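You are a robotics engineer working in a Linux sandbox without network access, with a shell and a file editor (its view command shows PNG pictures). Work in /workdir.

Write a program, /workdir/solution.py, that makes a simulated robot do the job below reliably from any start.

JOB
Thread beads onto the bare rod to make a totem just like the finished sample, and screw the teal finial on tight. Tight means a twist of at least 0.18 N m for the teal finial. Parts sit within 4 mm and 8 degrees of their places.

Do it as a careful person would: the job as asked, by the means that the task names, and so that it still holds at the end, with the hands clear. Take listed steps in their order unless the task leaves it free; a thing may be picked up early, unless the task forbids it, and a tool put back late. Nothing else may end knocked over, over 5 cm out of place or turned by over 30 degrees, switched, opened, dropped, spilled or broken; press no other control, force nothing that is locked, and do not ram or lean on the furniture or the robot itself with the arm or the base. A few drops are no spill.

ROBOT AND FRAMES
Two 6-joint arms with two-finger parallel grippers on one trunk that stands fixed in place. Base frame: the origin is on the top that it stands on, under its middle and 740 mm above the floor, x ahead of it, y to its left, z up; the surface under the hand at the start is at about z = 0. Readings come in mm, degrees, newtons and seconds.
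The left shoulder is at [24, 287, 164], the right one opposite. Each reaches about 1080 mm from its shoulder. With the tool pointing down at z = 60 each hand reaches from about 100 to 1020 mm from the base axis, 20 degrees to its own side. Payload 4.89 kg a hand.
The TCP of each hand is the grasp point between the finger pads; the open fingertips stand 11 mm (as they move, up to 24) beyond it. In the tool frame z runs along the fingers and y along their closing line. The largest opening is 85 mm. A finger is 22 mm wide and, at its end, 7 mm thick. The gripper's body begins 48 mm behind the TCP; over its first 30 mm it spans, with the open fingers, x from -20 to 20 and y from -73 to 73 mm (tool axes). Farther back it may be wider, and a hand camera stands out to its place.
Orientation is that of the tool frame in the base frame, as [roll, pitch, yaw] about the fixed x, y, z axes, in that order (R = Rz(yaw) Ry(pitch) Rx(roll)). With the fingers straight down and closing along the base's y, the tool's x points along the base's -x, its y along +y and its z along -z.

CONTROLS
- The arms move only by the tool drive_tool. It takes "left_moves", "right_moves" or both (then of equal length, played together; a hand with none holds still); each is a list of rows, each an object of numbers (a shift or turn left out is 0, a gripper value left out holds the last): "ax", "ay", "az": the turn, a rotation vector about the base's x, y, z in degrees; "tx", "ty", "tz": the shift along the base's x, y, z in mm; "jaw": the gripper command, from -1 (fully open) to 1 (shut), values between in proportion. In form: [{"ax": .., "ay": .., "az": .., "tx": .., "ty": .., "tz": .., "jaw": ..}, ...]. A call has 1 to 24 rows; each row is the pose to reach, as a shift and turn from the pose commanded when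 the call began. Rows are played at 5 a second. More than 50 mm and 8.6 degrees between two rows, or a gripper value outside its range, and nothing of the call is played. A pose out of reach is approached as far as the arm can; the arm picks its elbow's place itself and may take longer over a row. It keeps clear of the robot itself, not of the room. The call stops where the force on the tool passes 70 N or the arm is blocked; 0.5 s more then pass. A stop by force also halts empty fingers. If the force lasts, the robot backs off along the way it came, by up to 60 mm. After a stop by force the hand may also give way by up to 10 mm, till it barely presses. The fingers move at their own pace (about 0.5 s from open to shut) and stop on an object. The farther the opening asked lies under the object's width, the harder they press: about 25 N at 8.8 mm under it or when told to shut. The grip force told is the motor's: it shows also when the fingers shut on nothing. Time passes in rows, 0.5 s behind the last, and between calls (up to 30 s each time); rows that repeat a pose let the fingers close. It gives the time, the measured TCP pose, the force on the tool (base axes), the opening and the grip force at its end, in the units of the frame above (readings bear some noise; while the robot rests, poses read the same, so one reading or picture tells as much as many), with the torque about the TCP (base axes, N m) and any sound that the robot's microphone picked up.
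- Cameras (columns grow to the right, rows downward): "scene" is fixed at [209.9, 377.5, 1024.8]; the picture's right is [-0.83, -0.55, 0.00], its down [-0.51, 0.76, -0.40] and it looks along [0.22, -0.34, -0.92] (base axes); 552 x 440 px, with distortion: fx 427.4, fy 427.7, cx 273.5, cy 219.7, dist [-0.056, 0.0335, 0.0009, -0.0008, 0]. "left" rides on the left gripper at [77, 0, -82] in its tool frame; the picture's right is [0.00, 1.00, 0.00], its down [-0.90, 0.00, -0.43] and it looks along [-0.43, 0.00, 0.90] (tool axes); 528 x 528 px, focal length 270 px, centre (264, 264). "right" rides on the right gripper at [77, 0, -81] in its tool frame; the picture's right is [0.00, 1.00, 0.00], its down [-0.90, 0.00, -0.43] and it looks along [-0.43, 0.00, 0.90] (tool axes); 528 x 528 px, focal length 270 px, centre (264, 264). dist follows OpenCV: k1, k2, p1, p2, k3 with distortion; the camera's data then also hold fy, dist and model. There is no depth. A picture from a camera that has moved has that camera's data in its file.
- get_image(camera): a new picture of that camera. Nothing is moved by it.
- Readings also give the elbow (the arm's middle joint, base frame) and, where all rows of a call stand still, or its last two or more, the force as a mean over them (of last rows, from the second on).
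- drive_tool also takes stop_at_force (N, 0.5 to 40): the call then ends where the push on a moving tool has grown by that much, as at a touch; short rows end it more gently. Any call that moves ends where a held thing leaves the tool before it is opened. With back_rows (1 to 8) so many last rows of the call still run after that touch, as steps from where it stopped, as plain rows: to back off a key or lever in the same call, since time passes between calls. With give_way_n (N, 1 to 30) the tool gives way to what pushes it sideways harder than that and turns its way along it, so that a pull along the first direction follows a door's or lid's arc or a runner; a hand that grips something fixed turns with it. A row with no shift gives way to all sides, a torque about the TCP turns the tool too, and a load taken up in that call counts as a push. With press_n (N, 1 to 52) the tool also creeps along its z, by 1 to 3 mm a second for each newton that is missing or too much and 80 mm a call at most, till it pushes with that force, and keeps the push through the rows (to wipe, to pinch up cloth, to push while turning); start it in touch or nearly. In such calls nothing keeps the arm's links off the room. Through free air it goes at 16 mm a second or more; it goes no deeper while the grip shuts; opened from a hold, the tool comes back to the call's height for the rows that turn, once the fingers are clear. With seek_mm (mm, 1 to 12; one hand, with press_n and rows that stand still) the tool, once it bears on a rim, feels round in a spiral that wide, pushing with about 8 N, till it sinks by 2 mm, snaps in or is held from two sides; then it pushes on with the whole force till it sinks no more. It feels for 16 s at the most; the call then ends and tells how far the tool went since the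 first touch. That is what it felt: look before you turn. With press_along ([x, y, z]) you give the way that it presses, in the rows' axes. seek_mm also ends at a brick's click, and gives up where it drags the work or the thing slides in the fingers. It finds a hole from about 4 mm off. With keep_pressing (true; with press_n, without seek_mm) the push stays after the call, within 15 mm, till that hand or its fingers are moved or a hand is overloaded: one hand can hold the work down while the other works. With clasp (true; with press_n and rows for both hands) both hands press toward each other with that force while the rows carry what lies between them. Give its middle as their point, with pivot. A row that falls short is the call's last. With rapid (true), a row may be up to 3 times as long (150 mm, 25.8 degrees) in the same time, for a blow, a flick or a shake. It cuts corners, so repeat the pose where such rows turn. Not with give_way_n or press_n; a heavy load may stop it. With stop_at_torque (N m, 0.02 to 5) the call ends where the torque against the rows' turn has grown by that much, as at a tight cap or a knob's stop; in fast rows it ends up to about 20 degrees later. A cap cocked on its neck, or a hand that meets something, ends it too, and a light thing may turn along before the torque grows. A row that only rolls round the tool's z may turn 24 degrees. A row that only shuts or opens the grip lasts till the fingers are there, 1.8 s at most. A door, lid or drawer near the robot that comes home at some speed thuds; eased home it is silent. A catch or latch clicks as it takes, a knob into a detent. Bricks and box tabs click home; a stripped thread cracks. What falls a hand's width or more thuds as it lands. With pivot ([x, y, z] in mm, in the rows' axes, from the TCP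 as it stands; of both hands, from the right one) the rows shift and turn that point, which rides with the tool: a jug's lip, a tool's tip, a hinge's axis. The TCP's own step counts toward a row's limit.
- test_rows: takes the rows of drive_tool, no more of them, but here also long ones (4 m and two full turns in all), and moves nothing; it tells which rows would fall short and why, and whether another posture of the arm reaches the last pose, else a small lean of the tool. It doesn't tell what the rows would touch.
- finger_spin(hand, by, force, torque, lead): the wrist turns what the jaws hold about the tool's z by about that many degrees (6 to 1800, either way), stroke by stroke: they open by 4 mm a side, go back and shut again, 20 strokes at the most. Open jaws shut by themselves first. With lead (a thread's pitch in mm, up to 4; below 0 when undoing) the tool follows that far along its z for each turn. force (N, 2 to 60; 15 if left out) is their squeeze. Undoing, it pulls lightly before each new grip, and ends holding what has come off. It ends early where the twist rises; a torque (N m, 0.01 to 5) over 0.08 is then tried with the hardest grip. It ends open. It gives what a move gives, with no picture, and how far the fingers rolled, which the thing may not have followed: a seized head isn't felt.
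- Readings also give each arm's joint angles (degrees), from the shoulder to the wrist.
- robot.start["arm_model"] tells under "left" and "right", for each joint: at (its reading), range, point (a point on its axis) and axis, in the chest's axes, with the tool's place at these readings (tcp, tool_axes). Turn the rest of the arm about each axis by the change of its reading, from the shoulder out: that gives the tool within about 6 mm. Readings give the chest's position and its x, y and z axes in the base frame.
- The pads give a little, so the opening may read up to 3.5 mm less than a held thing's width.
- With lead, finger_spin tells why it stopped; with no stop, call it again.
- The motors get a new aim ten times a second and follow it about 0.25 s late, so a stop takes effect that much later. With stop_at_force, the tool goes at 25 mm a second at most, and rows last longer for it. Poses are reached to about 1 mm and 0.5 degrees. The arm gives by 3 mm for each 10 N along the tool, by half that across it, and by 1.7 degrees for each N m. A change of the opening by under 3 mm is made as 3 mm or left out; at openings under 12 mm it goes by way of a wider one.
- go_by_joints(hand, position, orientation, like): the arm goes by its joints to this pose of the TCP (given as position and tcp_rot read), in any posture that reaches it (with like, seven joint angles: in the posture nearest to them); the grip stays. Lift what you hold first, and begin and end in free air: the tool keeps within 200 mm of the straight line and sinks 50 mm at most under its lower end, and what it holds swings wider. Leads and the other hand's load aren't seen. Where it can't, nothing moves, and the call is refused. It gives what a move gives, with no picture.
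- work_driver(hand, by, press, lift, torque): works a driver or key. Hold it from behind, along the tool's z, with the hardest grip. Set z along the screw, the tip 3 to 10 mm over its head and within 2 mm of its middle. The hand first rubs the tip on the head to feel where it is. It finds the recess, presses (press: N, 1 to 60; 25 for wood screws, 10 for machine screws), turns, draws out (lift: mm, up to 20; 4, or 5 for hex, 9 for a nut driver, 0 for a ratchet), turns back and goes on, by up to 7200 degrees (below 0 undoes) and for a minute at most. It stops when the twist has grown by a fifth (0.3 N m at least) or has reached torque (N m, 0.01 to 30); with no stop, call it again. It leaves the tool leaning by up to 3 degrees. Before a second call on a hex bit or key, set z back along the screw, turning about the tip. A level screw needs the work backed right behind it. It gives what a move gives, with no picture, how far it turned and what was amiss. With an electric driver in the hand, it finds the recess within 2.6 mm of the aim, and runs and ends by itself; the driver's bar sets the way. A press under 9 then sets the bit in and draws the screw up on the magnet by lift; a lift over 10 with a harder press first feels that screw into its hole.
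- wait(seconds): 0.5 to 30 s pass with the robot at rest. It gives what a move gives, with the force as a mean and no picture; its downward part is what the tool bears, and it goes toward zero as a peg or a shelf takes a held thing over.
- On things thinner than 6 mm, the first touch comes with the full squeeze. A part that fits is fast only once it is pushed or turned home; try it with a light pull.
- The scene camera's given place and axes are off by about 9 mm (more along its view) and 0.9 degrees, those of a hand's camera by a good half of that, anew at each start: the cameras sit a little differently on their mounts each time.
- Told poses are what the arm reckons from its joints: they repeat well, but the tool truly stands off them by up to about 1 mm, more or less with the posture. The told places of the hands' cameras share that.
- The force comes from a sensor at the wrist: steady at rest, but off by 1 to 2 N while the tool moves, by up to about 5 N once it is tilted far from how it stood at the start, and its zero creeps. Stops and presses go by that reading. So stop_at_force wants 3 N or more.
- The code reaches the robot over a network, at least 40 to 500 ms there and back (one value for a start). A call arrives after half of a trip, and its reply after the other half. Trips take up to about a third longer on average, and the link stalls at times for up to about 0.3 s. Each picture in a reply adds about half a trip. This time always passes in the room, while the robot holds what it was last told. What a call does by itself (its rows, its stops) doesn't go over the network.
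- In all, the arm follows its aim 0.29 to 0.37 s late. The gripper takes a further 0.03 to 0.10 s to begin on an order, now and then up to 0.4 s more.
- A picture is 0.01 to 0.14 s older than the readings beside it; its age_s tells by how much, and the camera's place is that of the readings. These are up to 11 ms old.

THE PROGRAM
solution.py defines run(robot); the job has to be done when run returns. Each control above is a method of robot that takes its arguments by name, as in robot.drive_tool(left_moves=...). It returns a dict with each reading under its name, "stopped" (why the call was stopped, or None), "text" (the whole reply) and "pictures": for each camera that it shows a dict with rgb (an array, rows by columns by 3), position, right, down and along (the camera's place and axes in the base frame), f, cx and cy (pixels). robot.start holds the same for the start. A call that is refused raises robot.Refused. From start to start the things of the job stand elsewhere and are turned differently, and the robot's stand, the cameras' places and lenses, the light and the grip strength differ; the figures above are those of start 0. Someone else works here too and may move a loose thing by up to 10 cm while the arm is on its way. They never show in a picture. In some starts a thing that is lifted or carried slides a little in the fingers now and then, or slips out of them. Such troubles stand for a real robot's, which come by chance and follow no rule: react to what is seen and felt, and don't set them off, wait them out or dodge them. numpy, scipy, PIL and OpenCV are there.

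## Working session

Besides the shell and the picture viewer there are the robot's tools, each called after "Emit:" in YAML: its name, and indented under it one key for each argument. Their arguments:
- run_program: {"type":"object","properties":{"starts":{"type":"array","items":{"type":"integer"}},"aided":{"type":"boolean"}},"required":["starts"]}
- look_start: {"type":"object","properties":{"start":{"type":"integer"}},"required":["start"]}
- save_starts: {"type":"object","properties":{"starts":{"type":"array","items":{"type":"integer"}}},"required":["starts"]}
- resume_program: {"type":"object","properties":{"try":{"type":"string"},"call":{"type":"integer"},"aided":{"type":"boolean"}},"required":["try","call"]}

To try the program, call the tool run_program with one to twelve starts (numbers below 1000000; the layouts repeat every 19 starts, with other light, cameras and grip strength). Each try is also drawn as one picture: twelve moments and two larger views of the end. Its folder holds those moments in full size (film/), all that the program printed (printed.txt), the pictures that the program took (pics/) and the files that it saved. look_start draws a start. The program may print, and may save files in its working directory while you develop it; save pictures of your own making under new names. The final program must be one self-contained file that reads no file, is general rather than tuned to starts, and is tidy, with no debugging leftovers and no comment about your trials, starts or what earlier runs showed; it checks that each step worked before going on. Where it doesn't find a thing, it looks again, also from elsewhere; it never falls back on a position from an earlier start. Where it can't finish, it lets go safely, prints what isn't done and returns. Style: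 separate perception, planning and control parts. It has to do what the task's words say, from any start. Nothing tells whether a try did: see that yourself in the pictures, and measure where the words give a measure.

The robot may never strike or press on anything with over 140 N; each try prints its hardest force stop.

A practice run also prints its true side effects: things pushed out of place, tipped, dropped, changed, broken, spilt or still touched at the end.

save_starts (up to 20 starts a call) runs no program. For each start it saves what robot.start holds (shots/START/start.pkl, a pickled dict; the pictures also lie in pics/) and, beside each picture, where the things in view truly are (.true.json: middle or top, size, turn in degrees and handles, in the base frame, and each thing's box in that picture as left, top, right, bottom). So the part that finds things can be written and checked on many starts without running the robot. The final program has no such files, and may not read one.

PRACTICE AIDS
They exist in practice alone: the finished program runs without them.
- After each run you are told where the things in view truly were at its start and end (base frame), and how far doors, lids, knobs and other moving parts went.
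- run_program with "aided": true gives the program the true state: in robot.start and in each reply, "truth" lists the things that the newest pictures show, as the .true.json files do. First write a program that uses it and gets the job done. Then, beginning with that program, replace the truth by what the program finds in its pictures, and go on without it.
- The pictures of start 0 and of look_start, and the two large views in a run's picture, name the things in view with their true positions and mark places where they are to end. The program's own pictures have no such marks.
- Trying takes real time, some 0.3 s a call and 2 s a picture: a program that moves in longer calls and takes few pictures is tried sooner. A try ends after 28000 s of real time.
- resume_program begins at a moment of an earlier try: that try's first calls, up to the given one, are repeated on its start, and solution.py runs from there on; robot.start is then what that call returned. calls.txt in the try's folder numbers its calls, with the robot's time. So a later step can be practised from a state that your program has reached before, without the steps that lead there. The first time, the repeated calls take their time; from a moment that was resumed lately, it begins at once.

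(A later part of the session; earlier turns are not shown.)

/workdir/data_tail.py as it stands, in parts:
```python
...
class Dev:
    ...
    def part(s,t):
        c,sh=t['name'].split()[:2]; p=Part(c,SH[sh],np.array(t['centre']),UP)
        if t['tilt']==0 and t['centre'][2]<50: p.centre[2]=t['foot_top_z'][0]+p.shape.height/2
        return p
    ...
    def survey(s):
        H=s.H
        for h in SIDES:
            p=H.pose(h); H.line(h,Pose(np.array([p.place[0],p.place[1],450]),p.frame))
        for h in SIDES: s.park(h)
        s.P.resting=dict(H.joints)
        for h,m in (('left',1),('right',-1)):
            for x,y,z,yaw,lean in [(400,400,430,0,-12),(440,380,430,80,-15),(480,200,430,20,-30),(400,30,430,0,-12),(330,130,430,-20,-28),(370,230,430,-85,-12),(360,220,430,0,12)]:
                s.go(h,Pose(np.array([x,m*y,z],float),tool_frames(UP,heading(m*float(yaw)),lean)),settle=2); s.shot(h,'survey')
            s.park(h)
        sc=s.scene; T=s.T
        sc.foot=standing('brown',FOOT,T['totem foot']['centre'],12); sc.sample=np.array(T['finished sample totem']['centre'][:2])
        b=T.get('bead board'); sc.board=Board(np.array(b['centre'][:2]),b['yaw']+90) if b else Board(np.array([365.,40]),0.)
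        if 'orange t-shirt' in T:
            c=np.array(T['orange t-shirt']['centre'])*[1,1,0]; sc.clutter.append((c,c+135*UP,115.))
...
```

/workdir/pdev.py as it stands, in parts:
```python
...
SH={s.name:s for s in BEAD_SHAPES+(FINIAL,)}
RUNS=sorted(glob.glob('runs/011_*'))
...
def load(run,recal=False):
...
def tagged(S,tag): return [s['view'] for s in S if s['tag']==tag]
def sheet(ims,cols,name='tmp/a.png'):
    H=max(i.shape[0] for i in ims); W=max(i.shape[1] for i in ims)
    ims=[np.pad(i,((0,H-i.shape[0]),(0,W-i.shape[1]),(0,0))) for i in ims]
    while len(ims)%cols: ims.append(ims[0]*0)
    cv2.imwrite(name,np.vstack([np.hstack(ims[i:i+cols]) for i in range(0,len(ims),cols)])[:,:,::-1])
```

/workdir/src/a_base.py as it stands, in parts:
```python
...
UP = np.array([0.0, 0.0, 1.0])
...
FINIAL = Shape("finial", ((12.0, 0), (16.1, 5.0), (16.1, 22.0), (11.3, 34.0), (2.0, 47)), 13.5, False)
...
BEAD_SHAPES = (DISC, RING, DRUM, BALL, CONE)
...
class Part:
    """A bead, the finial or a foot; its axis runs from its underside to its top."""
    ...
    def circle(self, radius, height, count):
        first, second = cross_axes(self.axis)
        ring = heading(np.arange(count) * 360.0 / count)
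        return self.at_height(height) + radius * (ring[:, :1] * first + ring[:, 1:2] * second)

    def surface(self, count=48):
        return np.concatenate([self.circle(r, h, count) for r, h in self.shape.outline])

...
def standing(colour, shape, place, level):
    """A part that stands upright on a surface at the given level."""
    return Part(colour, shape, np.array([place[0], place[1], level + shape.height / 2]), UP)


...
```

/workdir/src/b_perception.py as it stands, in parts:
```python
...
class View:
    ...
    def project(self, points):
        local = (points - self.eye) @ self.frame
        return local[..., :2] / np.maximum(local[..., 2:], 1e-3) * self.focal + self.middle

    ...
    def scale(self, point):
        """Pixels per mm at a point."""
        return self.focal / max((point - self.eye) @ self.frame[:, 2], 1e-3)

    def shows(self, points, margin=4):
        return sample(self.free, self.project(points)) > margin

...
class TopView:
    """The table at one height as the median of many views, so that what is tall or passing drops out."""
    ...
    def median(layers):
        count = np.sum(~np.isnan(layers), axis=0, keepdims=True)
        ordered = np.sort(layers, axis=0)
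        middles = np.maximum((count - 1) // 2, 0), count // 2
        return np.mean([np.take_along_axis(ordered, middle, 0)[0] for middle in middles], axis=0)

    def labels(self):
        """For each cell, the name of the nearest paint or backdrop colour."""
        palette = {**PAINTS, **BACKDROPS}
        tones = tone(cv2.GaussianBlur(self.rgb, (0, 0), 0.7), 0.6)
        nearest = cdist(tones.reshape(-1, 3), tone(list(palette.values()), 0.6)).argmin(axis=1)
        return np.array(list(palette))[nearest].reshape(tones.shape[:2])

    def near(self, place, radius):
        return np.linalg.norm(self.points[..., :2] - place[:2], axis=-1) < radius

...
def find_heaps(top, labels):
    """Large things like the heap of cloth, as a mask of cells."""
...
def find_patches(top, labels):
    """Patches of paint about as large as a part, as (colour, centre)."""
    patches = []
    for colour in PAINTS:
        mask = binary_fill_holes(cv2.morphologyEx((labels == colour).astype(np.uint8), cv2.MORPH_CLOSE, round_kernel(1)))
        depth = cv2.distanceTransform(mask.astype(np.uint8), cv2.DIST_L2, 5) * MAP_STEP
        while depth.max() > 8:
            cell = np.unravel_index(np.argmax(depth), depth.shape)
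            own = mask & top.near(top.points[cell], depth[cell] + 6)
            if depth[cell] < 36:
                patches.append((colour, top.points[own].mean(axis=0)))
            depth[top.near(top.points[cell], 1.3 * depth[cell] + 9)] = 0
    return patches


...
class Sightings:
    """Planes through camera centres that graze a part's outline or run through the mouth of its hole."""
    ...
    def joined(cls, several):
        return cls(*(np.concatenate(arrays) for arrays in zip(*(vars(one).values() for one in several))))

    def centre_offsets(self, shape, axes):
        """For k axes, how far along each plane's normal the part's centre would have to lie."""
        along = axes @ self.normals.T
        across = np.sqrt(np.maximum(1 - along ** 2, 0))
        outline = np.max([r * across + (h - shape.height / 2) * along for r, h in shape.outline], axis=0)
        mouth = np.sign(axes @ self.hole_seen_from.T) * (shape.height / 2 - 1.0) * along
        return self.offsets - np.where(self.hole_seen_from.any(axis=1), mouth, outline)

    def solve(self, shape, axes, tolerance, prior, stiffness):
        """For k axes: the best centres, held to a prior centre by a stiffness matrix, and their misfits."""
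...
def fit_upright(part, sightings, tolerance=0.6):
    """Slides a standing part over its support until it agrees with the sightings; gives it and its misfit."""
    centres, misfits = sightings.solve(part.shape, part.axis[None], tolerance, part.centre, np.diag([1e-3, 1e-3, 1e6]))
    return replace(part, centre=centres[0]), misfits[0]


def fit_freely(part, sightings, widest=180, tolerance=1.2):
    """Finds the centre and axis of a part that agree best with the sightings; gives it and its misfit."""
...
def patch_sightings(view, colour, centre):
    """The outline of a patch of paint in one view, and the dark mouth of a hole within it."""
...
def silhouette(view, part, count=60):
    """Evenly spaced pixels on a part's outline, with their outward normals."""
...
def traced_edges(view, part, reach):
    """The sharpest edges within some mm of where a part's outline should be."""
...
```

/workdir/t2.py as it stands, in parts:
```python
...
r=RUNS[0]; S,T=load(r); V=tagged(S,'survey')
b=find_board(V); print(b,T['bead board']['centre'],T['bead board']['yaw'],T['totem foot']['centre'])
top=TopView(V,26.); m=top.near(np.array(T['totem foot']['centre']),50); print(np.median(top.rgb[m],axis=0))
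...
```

View /workdir/tmp/a.png

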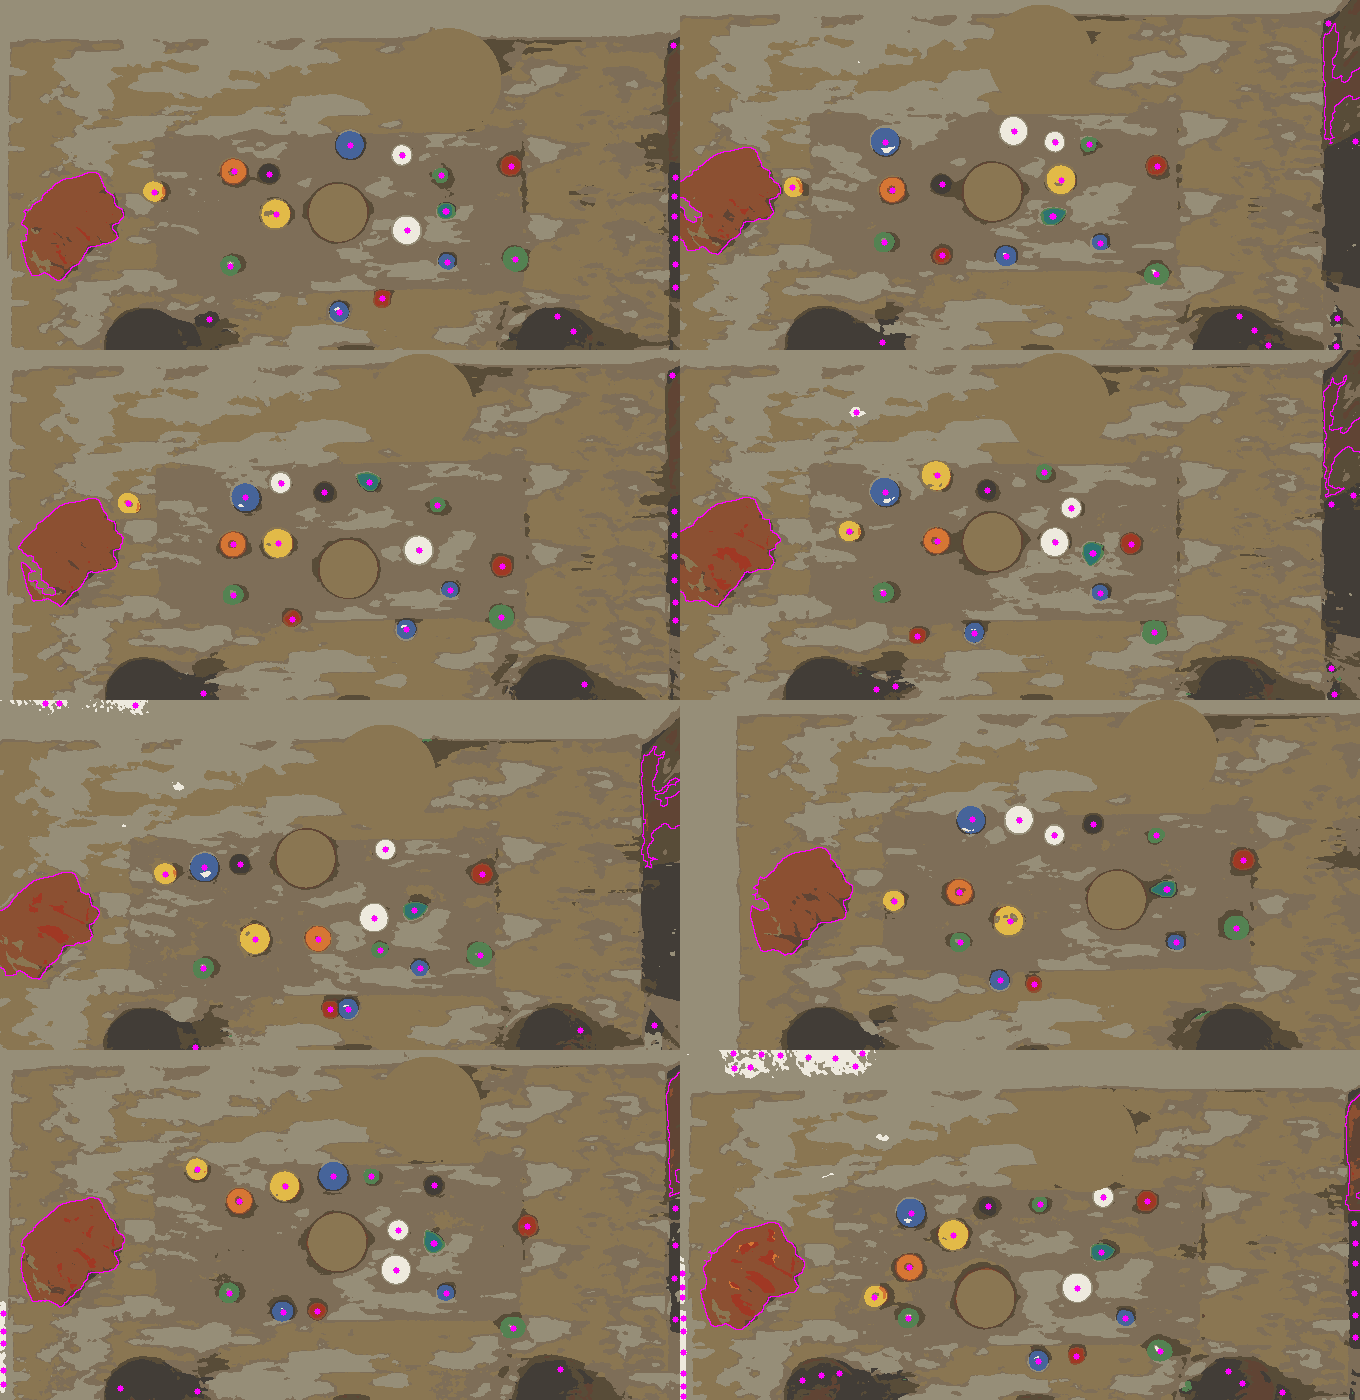

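```bash
cd /workdir && sed -i 's/while depth.max() > 8:/while depth.max() > 6.5:/' src/b_perception.py && cat > t1.py <<'E'
from pdev import *
import pdev; pdev.DEBUG=False
import collections; out=collections.defaultdict(list); false=[]; keep=[]
for r in RUNS:
    S,T=load(r); V=tagged(S,'survey')
    f=np.array(T['totem foot']['centre']); s=np.array(T['finished sample totem']['centre'])
    top=TopView(V,22.); L=top.labels(); L[top.near(f,58)|top.near(s,105)]='table'
    L[find_heaps(top,L)]='cloth'; t0=time.time(); n=0
    for c,p in find_patches(top,L):
        per=[patch_sightings(v,c,p) for v in V]; nv=sum(map(bool,per)); nh=sum(len(x)==2 for x in per)
        t=min((t for k,t in T.items() if k.endswith(('bead','finial'))),key=lambda t:np.linalg.norm(p[:2]-t['centre'][:2])); true=np.linalg.norm(p[:2]-t['centre'][:2])<12 and t['name'].startswith(c)
        if nv<2:
            if true: print('FEW VIEWS',r,t['name'])
            continue
        sg=Sightings.joined(sum(per,[]))
        fits=sorted([fit_freely(Part(c,sh,p,UP),sg) for sh in ((FINIAL,) if c=='teal' else BEAD_SHAPES)],key=lambda x:x[1])
        if not true: false.append((round(fits[0][1],2),nv,c,np.round(p[:2]))); continue
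        n+=1; sh=SH[t['name'].split()[1]]; q,m=next(x for x in fits if x[0].shape is sh)
        tl=q.tilt if not sh.reversible else min(q.tilt,180-q.tilt); tt=t['tilt'] if not sh.reversible else min(t['tilt'],180-t['tilt'])
        z=t['centre'][2] if t['tilt'] else t['foot_top_z'][0]+sh.height/2
        other=min([x[1] for x in fits if x[0].shape is not sh]+[9])
        out[t['name']].append([*(q.centre-[*t['centre'][:2],z]),tl-tt,m,other-m,nv,nh])
        if tt and sh is not FINIAL or other<m: print(r[-2:],t['name'],'tilt',t['tilt'],'fit %.0f'%q.tilt,np.round(q.centre-t['centre'],1),[(x[0].shape.name,round(float(x[1]),2)) for x in fits[:2]])
    print(r[-2:],n,'%.1fs'%(time.time()-t0))
for k,v in sorted(out.items()):
    v=np.array(v); print('%-17s'%k,'xy max %.1f'%np.abs(v[:,:2]).max(),'z %.1f..%.1f'%(v[:,2].min(),v[:,2].max()),'tilt %.0f..%.0f'%(v[:,3].min(),v[:,3].max()),'misfit %.2f..%.2f'%(v[:,4].min(),v[:,4].max()),'margin %.2f'%v[:,5].min(),'views',v[:,6].min(),'holes',v[:,7].min())
print(sorted(false,key=lambda x:x[0])[:8])
E
python3 t1.py
```

```text
19 red drum bead tilt 32 fit 32 [0.1 0.2 0.3] [('drum', 0.34), ('ring', 1.22)]
19 15 1.2s
21 orange cone bead tilt 0 fit 2 [-0.  -2.2  3.3] [('disc', 0.83), ('cone', 0.86)]
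21 yellow ball bead tilt 90 fit 97 [ 0.7 -0.5 -1. ] [('ball', 0.2), ('ring', 0.42)]
21 green cone bead tilt 26 fit 27 [-0.  -1.1  1.7] [('cone', 0.23), ('ball', 1.48)]
21 15 1.2s
22 black ring bead tilt 0 fit 2 [-0.1 -0.9 -1.3] [('ball', 0.79), ('ring', 0.81)]
22 15 1.1s
26 red drum bead tilt 90 fit 96 [-0.3 -0.8 -0.7] [('drum', 0.53), ('ring', 1.22)]
26 black ring bead tilt 0 fit 1 [-0.4 -0.8  0.2] [('ball', 1.01), ('ring', 1.01)]
26 15 1.3s
27 red drum bead tilt 90 fit 88 [-0.6  0.4 -0.3] [('drum', 0.42), ('ring', 1.26)]
27 black ring bead tilt 0 fit 3 [-1.3  0.3  1. ] [('ball', 1.08), ('ring', 1.12)]
27 15 1.2s
29 orange cone bead tilt 0 fit 1 [ 0.2 -0.1  2.1] [('disc', 0.91), ('cone', 0.92)]
29 yellow ball bead tilt 0 fit 4 [ 0.6 -1.3  2.3] [('ring', 0.75), ('ball', 0.75)]
29 blue ball bead tilt 27 fit 25 [ 0.9 -0.3  0.6] [('ball', 0.13), ('ring', 0.59)]
29 15 1.1s
30 red ring bead tilt 26 fit 157 [ 0.2 -0.9 -0.5] [('ring', 0.41), ('ball', 0.82)]
30 green cone bead tilt 20 fit 21 [-0.7 -0.4  0.9] [('cone', 0.22), ('disc', 1.47)]
30 black ring bead tilt 0 fit 178 [-0.7 -1.1 -0.6] [('ball', 1.13), ('ring', 1.13)]
30 15 1.1s
37 red drum bead tilt 90 fit 84 [-0.9  0.  -2.1] [('drum', 0.59), ('ring', 1.27)]
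37 orange cone bead tilt 0 fit 2 [-0.  -0.6  3. ] [('disc', 0.74), ('cone', 1.15)]
37 green cone bead tilt 23 fit 21 [-0.5  0.1  0.1] [('cone', 0.19), ('disc', 1.48)]
37 15 1.6s
black ring bead   xy max 1.3 z -1.3..1.0 tilt 1..3 misfit 0.38..1.49 margin -0.04 views 5.0 holes 4.0
blue ball bead    xy max 1.3 z 0.2..2.6 tilt -2..4 misfit 0.11..0.21 margin 0.08 views 6.0 holes 6.0
blue disc bead    xy max 1.8 z 0.6..2.8 tilt 0..4 misfit 0.19..0.59 margin 1.23 views 8.0 holes 8.0
blue drum bead    xy max 1.5 z -0.3..2.2 tilt 5..8 misfit 0.33..0.42 margin 1.02 views 9.0 holes 9.0
green ball bead   xy max 1.4 z 0.2..2.6 tilt 1..4 misfit 0.11..0.36 margin 0.04 views 9.0 holes 9.0
green cone bead   xy max 1.1 z 0.1..2.1 tilt -2..2 misfit 0.15..0.23 margin 1.04 views 8.0 holes 8.0
green drum bead   xy max 1.0 z 0.6..3.0 tilt 1..6 misfit 0.23..0.45 margin 0.94 views 9.0 holes 9.0
orange cone bead  xy max 2.2 z 0.9..3.3 tilt 0..2 misfit 0.45..1.15 margin -0.42 views 9.0 holes 9.0
red drum bead     xy max 1.2 z -2.1..1.4 tilt -6..4 misfit 0.25..0.59 margin 0.67 views 7.0 holes 2.0
red ring bead     xy max 1.7 z -1.1..2.7 tilt -3..6 misfit 0.13..0.42 margin 0.09 views 6.0 holes 6.0
teal finial       xy max 1.2 z -4.1..-0.1 tilt 6..20 misfit 0.58..1.12 margin 7.88 views 10.0 holes 0.0
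white disc bead   xy max 1.0 z 2.2..6.0 tilt 0..13 misfit 0.34..0.59 margin 0.67 views 10.0 holes 10.0
white ring bead   xy max 1.2 z 2.7..5.0 tilt 5..12 misfit 0.33..0.54 margin 0.22 views 11.0 holes 11.0
yellow ball bead  xy max 3.1 z -1.0..4.6 tilt -7..6 misfit 0.20..0.85 margin -0.00 views 5.0 holes 2.0
yellow disc bead  xy max 1.6 z 1.3..4.4 tilt 1..7 misfit 0.51..1.01 margin 1.05 views 6.0 holes 6.0
[(np.float64(0.76), 10, 'green', array([ 337., -193.])), (np.float64(0.93), 11, 'green', array([ 355., -143.])), (np.float64(0.94), 11, 'green', array([ 353., -126.])), (np.float64(0.97), 11, 'green', array([327., -45.])), (np.float64(1.04), 10, 'green', array([ 381., -274.])), (np.float64(1.08), 11, 'green', array([ 374., -168.])), (np.float64(2.03), 6, 'black', array([113., 381.])), (np.float64(2.19), 4, 'black', array([ 101., -476.]))]
```

```bash
cd /workdir && cat >> pdev.py <<'E'
def true_part(t):
    c,sh=t['name'].split()[:2]; p=Part(c,SH[sh],np.array(t['centre'],float),UP)
    if t['tilt'] in (0,180) and t['centre'][2]<50: p.centre[2]=t['foot_top_z'][0]+p.shape.height/2
    return p
def overlay(v,parts,half=None,k=4,gamma=1.5,size=None):
    c=v.project(parts[0].centre); half=half or int(34*v.scale(parts[0].centre)); k=size/2/half if size else k
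    M=np.array([[k,0,(half-c[0])*k],[0,k,(half-c[1])*k]]); n=int(round(2*half*k))
    im=cv2.warpAffine((255*np.clip(v.rgb/255,0,1)**(1/gamma)).astype(np.uint8),M,(n,n),flags=cv2.INTER_CUBIC)
    for p,col in zip(parts,[(255,0,255),(0,255,255),(255,255,0)]*9):
        for q in silhouette(v,p,50)[0]: cv2.circle(im,tuple(int(round(x)) for x in M@[*q,1]),1,col,-1)
    return np.ascontiguousarray(im[::-1,::-1])
E
cat > t2.py <<'E'
from pdev import *
ims=[]
S,T=load('runs/007_start23')
for s in S:
    if s['tag']=='over' and s['name'] in('blue disc','white ring','red drum','yellow ball','orange cone'):
        t=next(t for t in s['reply']['truth'] if t['name'].startswith(s['name'])); p=true_part(t); v=s['view']
        for reach in (3,1.5):
            sg=traced_edges(v,p,reach); c,m=sg.solve(p.shape,p.axis[None],.5,p.centre,np.eye(3)*.3); p=replace(p,centre=c[0])
        print(s['name'],np.round(p.centre-t['centre'],1),m); ims.append(overlay(v,[p],size=400))
S,T=load(RUNS[4]); v=tagged(S,'sample')[2]; xy=np.array(T['finished sample totem']['centre'][:2])+[-1.1,1.2]
ims.append(overlay(v,[standing('teal',FINIAL,xy,306)],size=400))
for r in (RUNS[0],):
  S,T=load(r)
  for s in S:
    if s['tag']=='hover' and s['name'] in('blue disc','red ring','green drum','blue ball','green cone','teal finial'):
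        t=next(t for t in s['reply']['truth'] if t['name'].startswith(s['name'])); p=true_part(t); v=s['view']
        for reach in (3,1.5): p,m=fit_upright(p,traced_edges(v,p,reach))
        print(s['name'],np.round(p.centre-t['centre'],1),m); ims.append(overlay(v,[p],size=400))
sheet(ims,4)
E
python3 t2.py
```

```text
runs/007_start23 {'left': array([ 6.48,  3.44,  6.61,  0.28, -0.22, -0.14]), 'right': array([ 0.35,  0.17,  0.76,  0.06,  0.04, -0.69])} 2.7s
blue disc [0.9 0.4 0.8] [0.13865322]
white ring [1.3 0.3 0.3] [0.17840261]
red drum [-0.8  0.3  0.2] [0.29482878]
yellow ball [1.4 0.8 0.8] [0.28966326]
orange cone [ 0.3 -0.8  0.8] [0.36246252]
green cone [-0.8 -0.5  0. ] 0.453331687324304
red ring [-0.4 -0.7  0. ] 0.3184584661878297
teal finial [-0.3  0.5 -0.5] 0.3050215446394976
green drum [ 0.6 -0.9  0. ] 0.33069462690593954
blue disc [ 1.   3.3 -0.5] 0.3563479400045923
blue ball [-1.6  0.8  0. ] 0.4041522374968794
```

View /workdir/tmp/a.png

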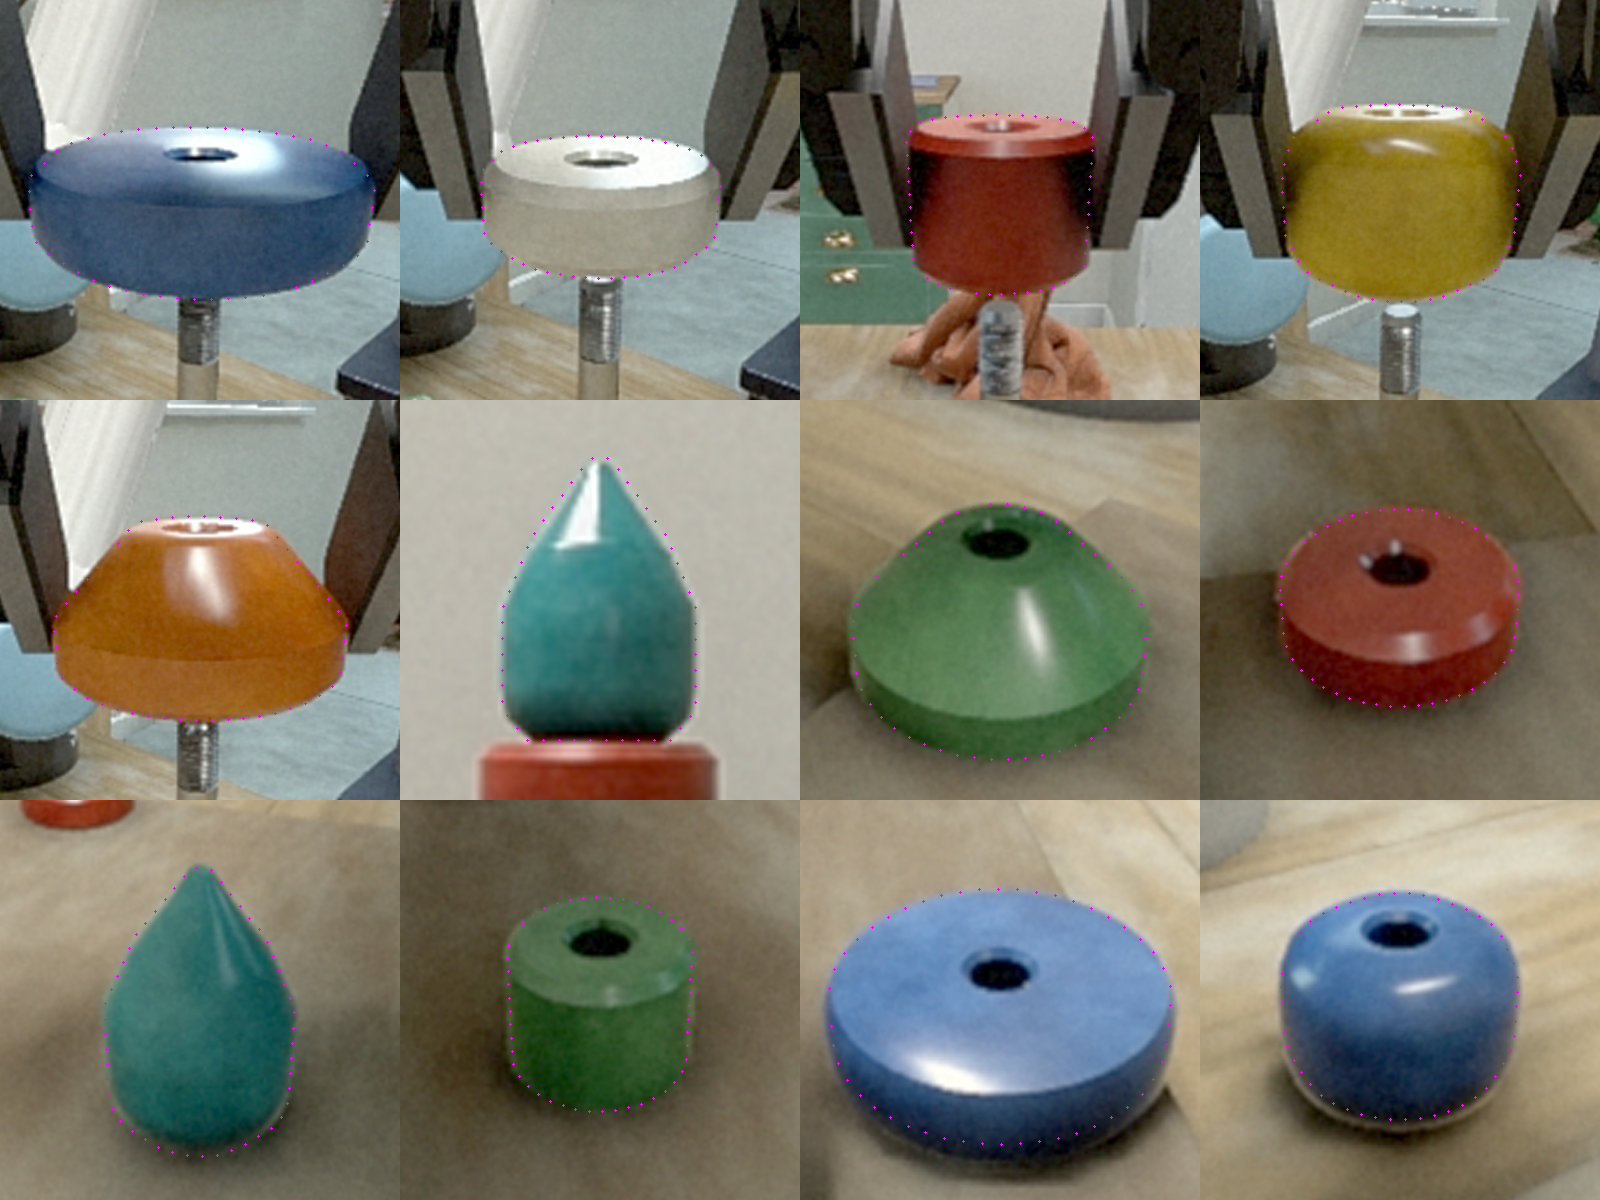

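```bash
cd /workdir && cat > t_outline.py <<'E'
from pdev import *
import pdev; pdev.DEBUG=False
inst={k:[] for k in SH}
for r in RUNS+['runs/007_start23','runs/007_start31']:
    S,T=load(r)
    for s in S:
        if s['tag'] in('hover','over','lift'):
            t=next((t for t in s['reply']['truth'] if t['name'].startswith(s['name'])),None)
            if t is None or t['tilt']>1 or t['name'].startswith(('white','black')): continue
            p=true_part(t); inst[p.shape.name].append([s['view'],p,s['tag']=='hover'])
        if s['tag']=='sample' and r in RUNS:
            v=s['view']; xy=np.array(T['finished sample totem']['centre'][:2]); p=standing('teal',FINIAL,xy,306)
            if v.shows(p.surface(8)).all() and v.eye[2]>200: inst['finial'].append([v,p,False])
def sym(H): return lambda x:tuple([(x[0],0),(x[1],x[2]),(x[3],x[4]),(x[3],H-x[4]),(x[1],H-x[2]),(x[0],H)])
MAKE={'disc':(sym(15),[14,26.5,1.2,28.2,4]),'ring':(sym(14),[15,18,.5,19.8,2.5]),'drum':(sym(24),[11,13.8,.3,15.1,1.8]),'ball':(sym(28),[11,17,3.5,19.5,9.5]),
 'cone':(lambda x:((x[0],0),(x[1],x[2]),(x[1],x[3]),(x[4],x[5]),(x[6],24)),[23.3,24.6,1.3,9,18,17,11]),
 'finial':(lambda x:((x[0],0),(x[1],x[2]),(x[1],x[3]),(x[4],x[5]),(x[6],47)),[11,16,6,21,10.5,33,1.5])}
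for name,(mk,x0) in MAKE.items():
    x0=np.array(x0,float); x=x0.copy(); I=inst[name]; truth=[i[1].centre.copy() for i in I]
    for reach in (3,2,1.5,1.2):
        sh=replace(SH[name],outline=mk(x)); SG=[]
        for i,c0 in zip(I,truth):
            v,p,g=i; p=replace(p,shape=sh); sg=traced_edges(v,p,reach); SG.append(sg)
        def res(x):
            sh=replace(SH[name],outline=mk(x)); out=[]
            for i,c0,sg in zip(I,truth,SG):
                c,m=sg.solve(sh,UP[None],.5,c0,np.diag([.25,.25,1e3 if i[2] else .25])); i[1]=replace(i[1],centre=c[0])
                out.append(np.sqrt(sg.weights)*(sg.normals@c[0]-sg.centre_offsets(sh,UP[None])[0]))
            return np.concatenate(out+[.3*(x-x0)])
        r=least_squares(res,x,loss='cauchy',f_scale=.4,diff_step=1e-3,max_nfev=15); x=r.x
    E=np.array([i[1].centre-c for i,c in zip(I,truth) if i[2]])
    print(name,len(I),[tuple(np.round(c,1).tolist()) for c in mk(x)],'med %.2f'%np.median(abs(r.fun[r.fun!=0])),'err rms',np.round(np.sqrt((E**2).mean(0)),2),np.round(abs(E).max(),1))
E
python3 t_outline.py
```

```text
runs/007_start31 {'left': array([ 5.38,  0.71, -7.85,  0.41,  0.38, -0.39]), 'right': array([-5.82, -3.17, -4.14,  0.25, -0.07, -0.25])} 2.8s
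disc 28 [(14.0, 0.0), (26.9, 0.8), (28.2, 3.3), (28.2, 11.7), (26.9, 14.2), (14.0, 15.0)] med 0.09 err rms [0.77 0.6  0.  ] 1.6
ring 13 [(15.0, 0.0), (17.3, -0.1), (19.8, 2.4), (19.8, 11.6), (17.3, 14.1), (15.0, 14.0)] med 0.10 err rms [0.34 0.7  0.  ] 1.5
drum 32 [(11.0, 0.0), (13.2, -0.2), (15.2, 1.7), (15.2, 22.3), (13.2, 24.2), (11.0, 24.0)] med 0.10 err rms [0.72 0.62 0.  ] 1.7
ball 34 [(13.0, 0.0), (18.1, 3.5), (19.6, 8.6), (19.6, 19.4), (18.1, 24.5), (13.0, 28.0)] med 0.13 err rms [0.8  0.55 0.  ] 2.0
cone 25 [(21.7, 0.0), (24.8, 2.4), (24.8, 10.5), (18.0, 17.0), (12.0, 24.0)] med 0.08 err rms [0.57 0.46 0.  ] 1.2
finial 18 [(12.4, 0.0), (16.0, 5.9), (16.0, 20.8), (12.6, 30.4), (1.1, 47.0)] med 0.16 err rms [0.29 0.67 0.  ] 1.0
```

```bash
cd /workdir && ls && wc -l src/* && cat src/a_base.py
```

```text
__pycache__
aided_tail.py
all.txt
calib_test.py
crops.py
data_tail.py
fake.py
fin_tail.py
fin_tail2.py
lib0.py
meas.py
pdev.py
pics
runs
sheet.py
shots
solution.py
src
start0
t1.py
t2.py
t_cov.py
t_kin.py
t_outline.py
t_plan.py
tmp
  231 src/a_base.py
  364 src/b_perception.py
  422 src/c_plan.py
   92 src/d_hands.py
 1109 total
"""Thread beads onto the bare rod to copy the sample totem, then screw the finial on tight.

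Lengths are in mm, angles in degrees and forces in N; places are in the robot's base frame.
The file has four parts: the kit and shared geometry, perception, planning and control.
"""
import heapq
import itertools
from dataclasses import dataclass, field, replace

import cv2
import numpy as np
from scipy.ndimage import binary_fill_holes, median_filter
from scipy.optimize import least_squares, linear_sum_assignment
from scipy.spatial.distance import cdist
from scipy.spatial.transform import Rotation

# =====================================================================================
# The kit and shared geometry
# =====================================================================================

UP = np.array([0.0, 0.0, 1.0])
SIDES = ("left", "right")


@dataclass(frozen=True)
class Shape:
    """A turned part: its outline as (radius, height) corners and the height to grip it at."""
    name: str
    outline: tuple
    grip_height: float
    reversible: bool = True

    @property
    def radius(self):
        return max(r for r, _ in self.outline)

    @property
    def height(self):
        return self.outline[-1][1]


DISC = Shape("disc", ((24.0, 0), (28.1, 3.5), (28.1, 11.5), (24.0, 15)), 7.5)
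RING = Shape("ring", ((17.2, 0), (19.7, 2.5), (19.7, 11.5), (17.2, 14)), 7.0)
DRUM = Shape("drum", ((13.5, 0), (15.1, 1.6), (15.1, 22.4), (13.5, 24)), 12.0)
BALL = Shape("ball", ((11.5, 0), (17.5, 4.0), (19.5, 9.0), (19.5, 19.0), (17.5, 24.0), (11.5, 28)), 14.0)
CONE = Shape("cone", ((23.3, 0), (24.6, 1.3), (24.6, 9.0), (11.0, 24)), 5.5, False)
FINIAL = Shape("finial", ((12.0, 0), (16.1, 5.0), (16.1, 22.0), (11.3, 34.0), (2.0, 47)), 13.5, False)
FOOT = Shape("foot", ((58.0, 0), (60.0, 2.0), (60.0, 14.0), (26.0, 32)), 0.0, False)
BEAD_SHAPES = (DISC, RING, DRUM, BALL, CONE)
HOLE_RADIUS = 5.2
ROD_RADIUS = 3.9
ROD_HEIGHT = 286.0
BOARD_SIZE = np.array([320.0, 740.0, 12.0])
FINIAL_COLOUR = "teal"
FULL_OPENING = 85.0
PAD_HALF_WIDTH = 11.0
LENS = np.array([77.0, 0.0, -82.0])


def unit(v):
    return v / np.linalg.norm(v, axis=-1, keepdims=True)


def turn(rotation_vector):
    """The matrix (or matrices) of a rotation vector in degrees."""
    return Rotation.from_rotvec(rotation_vector, degrees=True).as_matrix()


def turn_between(start, end):
    """The rotation vector that takes one frame to another."""
    return Rotation.from_matrix(end @ np.swapaxes(start, -1, -2)).as_rotvec(degrees=True)


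def angle_between(a, b):
    return np.degrees(np.arccos(np.clip(np.sum(unit(a) * unit(b), axis=-1), -1, 1)))


def shortest_turn(a, b):
    """The smallest rotation that takes direction a to direction b."""
    return Rotation.align_vectors([b], [a])[0].as_matrix()


def cross_axes(axis):
    """Two directions square to an axis; the first points as far down as it can."""
    first = axis * axis[2] - UP
    first = unit(first) if np.linalg.norm(first) > 1e-3 else np.array([1.0, 0.0, 0.0])
    first = unit(first - axis * (first @ axis))
    return first, np.cross(axis, first)


def heading(degrees):
    """The level direction (or directions) at an angle from the base's x."""
    angle = np.radians(degrees)
    return np.stack([np.cos(angle), np.sin(angle), np.zeros_like(angle)], axis=-1)


def grid(*values):
    return np.array(list(itertools.product(*values)), dtype=float)


def fingertip(opening):
    """How far the fingertips stand beyond the TCP; the fingers swing on 57 mm links."""
    return np.sqrt(57.15 ** 2 - (opening / 2 - 5.0) ** 2) - 32.1


def hand_outline(opening):
    """Points on the hand in the tool frame, each with the distance it has to keep."""
    tip, half = fingertip(opening), opening / 2
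    rim = heading(np.arange(0, 360, 30)) * 38 - 99 * UP
    mirrored = [
        (grid((-11, 0, 11), (half, half + 7), (tip,)), 0.6),
        (grid((-11, 0, 11), (half, half + 13), (tip - 7, tip - 18, tip - 32)), 1.5),
        (grid((-15, 0, 15), (half + 14, half + 32), (tip - 44,)), 3.0),
        (grid((-20, 20), (half + 12,), (tip - 52,)), 3.0),
        (grid((-14, 14), (half / 2 + 52,), (tip / 2 - 56,)), 4.0),
        (grid((-20, 20), (48, 71), (-70, -98)), 4.0),
        (grid((-20, 0, 20), (8, 26), (-48,)), 3.0),
    ]
    groups = mirrored + [(points * [1, -1, 1], keep) for points, keep in mirrored] + [
        (grid((-54,), (-17, -8, 0, 8, 17), (-81, -118)), 4.0),
        (np.array([(x, y, z) for x, z in ((89, -82), (99, -103), (65, -94)) for y in (-14, 0, 14)]), 4.0),
        (rim, 4.0),
        (grid((0,), (0,), np.arange(-125, -276, -25)), 48.0),
    ]
    return (np.concatenate([points for points, _ in groups]),
            np.concatenate([np.full(len(points), keep) for points, keep in groups]))


@dataclass(frozen=True, eq=False)
class Pose:
    """A place and a frame, whose columns are its axes."""
    place: np.ndarray
    frame: np.ndarray

    def shifted(self, shift):
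        return Pose(self.place + shift, self.frame)


@dataclass(eq=False)
class Part:
    """A bead, the finial or a foot; its axis runs from its underside to its top."""
    colour: str
    shape: Shape
    centre: np.ndarray
    axis: np.ndarray

    @property
    def kind(self):
        return self.colour, self.shape

    @property
    def name(self):
        return f"{self.colour} {self.shape.name}"

    @property
    def tilt(self):
        return float(angle_between(self.axis, UP))

    def at_height(self, height):
        return self.centre + self.axis * (height - self.shape.height / 2)

    def circle(self, radius, height, count):
        first, second = cross_axes(self.axis)
        ring = heading(np.arange(count) * 360.0 / count)
        return self.at_height(height) + radius * (ring[:, :1] * first + ring[:, 1:2] * second)

    def surface(self, count=48):
        return np.concatenate([self.circle(r, h, count) for r, h in self.shape.outline])

    def relative_to(self, pose):
        return replace(self, centre=(self.centre - pose.place) @ pose.frame, axis=self.axis @ pose.frame)

    def carried_by(self, pose):
        return replace(self, centre=pose.place + pose.frame @ self.centre, axis=pose.frame @ self.axis)


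def standing(colour, shape, place, level):
    """A part that stands upright on a surface at the given level."""
    return Part(colour, shape, np.array([place[0], place[1], level + shape.height / 2]), UP)


@dataclass
class Board:
    centre: np.ndarray
    yaw: float

    def beyond_edges(self, points):
        """How far points lie outside the two pairs of edges, seen from above."""
        axes = heading(np.array([self.yaw, self.yaw + 90.0]))[:, :2]
        return np.abs((points[..., :2] - self.centre) @ axes.T) - BOARD_SIZE[:2] / 2

    def level(self, points):
        """The height of what lies under points: the board or the table."""
        return np.where(self.beyond_edges(points).max(axis=-1) < 0, BOARD_SIZE[2], 0.0)

    def distance(self, points):
        """The signed distance from points to the board and the table."""
        edges = self.beyond_edges(points)
        x, y, z = edges[..., 0], edges[..., 1], points[..., 2] - BOARD_SIZE[2]
        outside = np.sqrt(np.maximum(x, 0) ** 2 + np.maximum(y, 0) ** 2 + np.maximum(z, 0) ** 2)
        return np.minimum(outside + np.minimum(np.maximum(np.maximum(x, y), z), 0), points[..., 2])


@dataclass
class Scene:
    """What is known of the table."""
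    board: Board = None
    foot: Part = None
    sample: np.ndarray = None
    loose: list = field(default_factory=list)
    stack: list = field(default_factory=list)
    clutter: list = field(default_factory=list)

    @property
    def rod_tip(self):
        return self.foot.at_height(ROD_HEIGHT)

    @property
    def stack_top(self):
        return self.foot.at_height(FOOT.height + sum(shape.height for _, shape in self.stack))

    def threaded(self):
        """The beads on the rod, as parts."""
        levels = self.foot.at_height(FOOT.height)[2] + np.cumsum([0] + [s.height for _, s in self.stack])
        return [standing(*kind, self.foot.centre, level) for kind, level in zip(self.stack, levels)]


class Trouble(Exception):
    """A step did not work; the message says what was seen or felt."""
```

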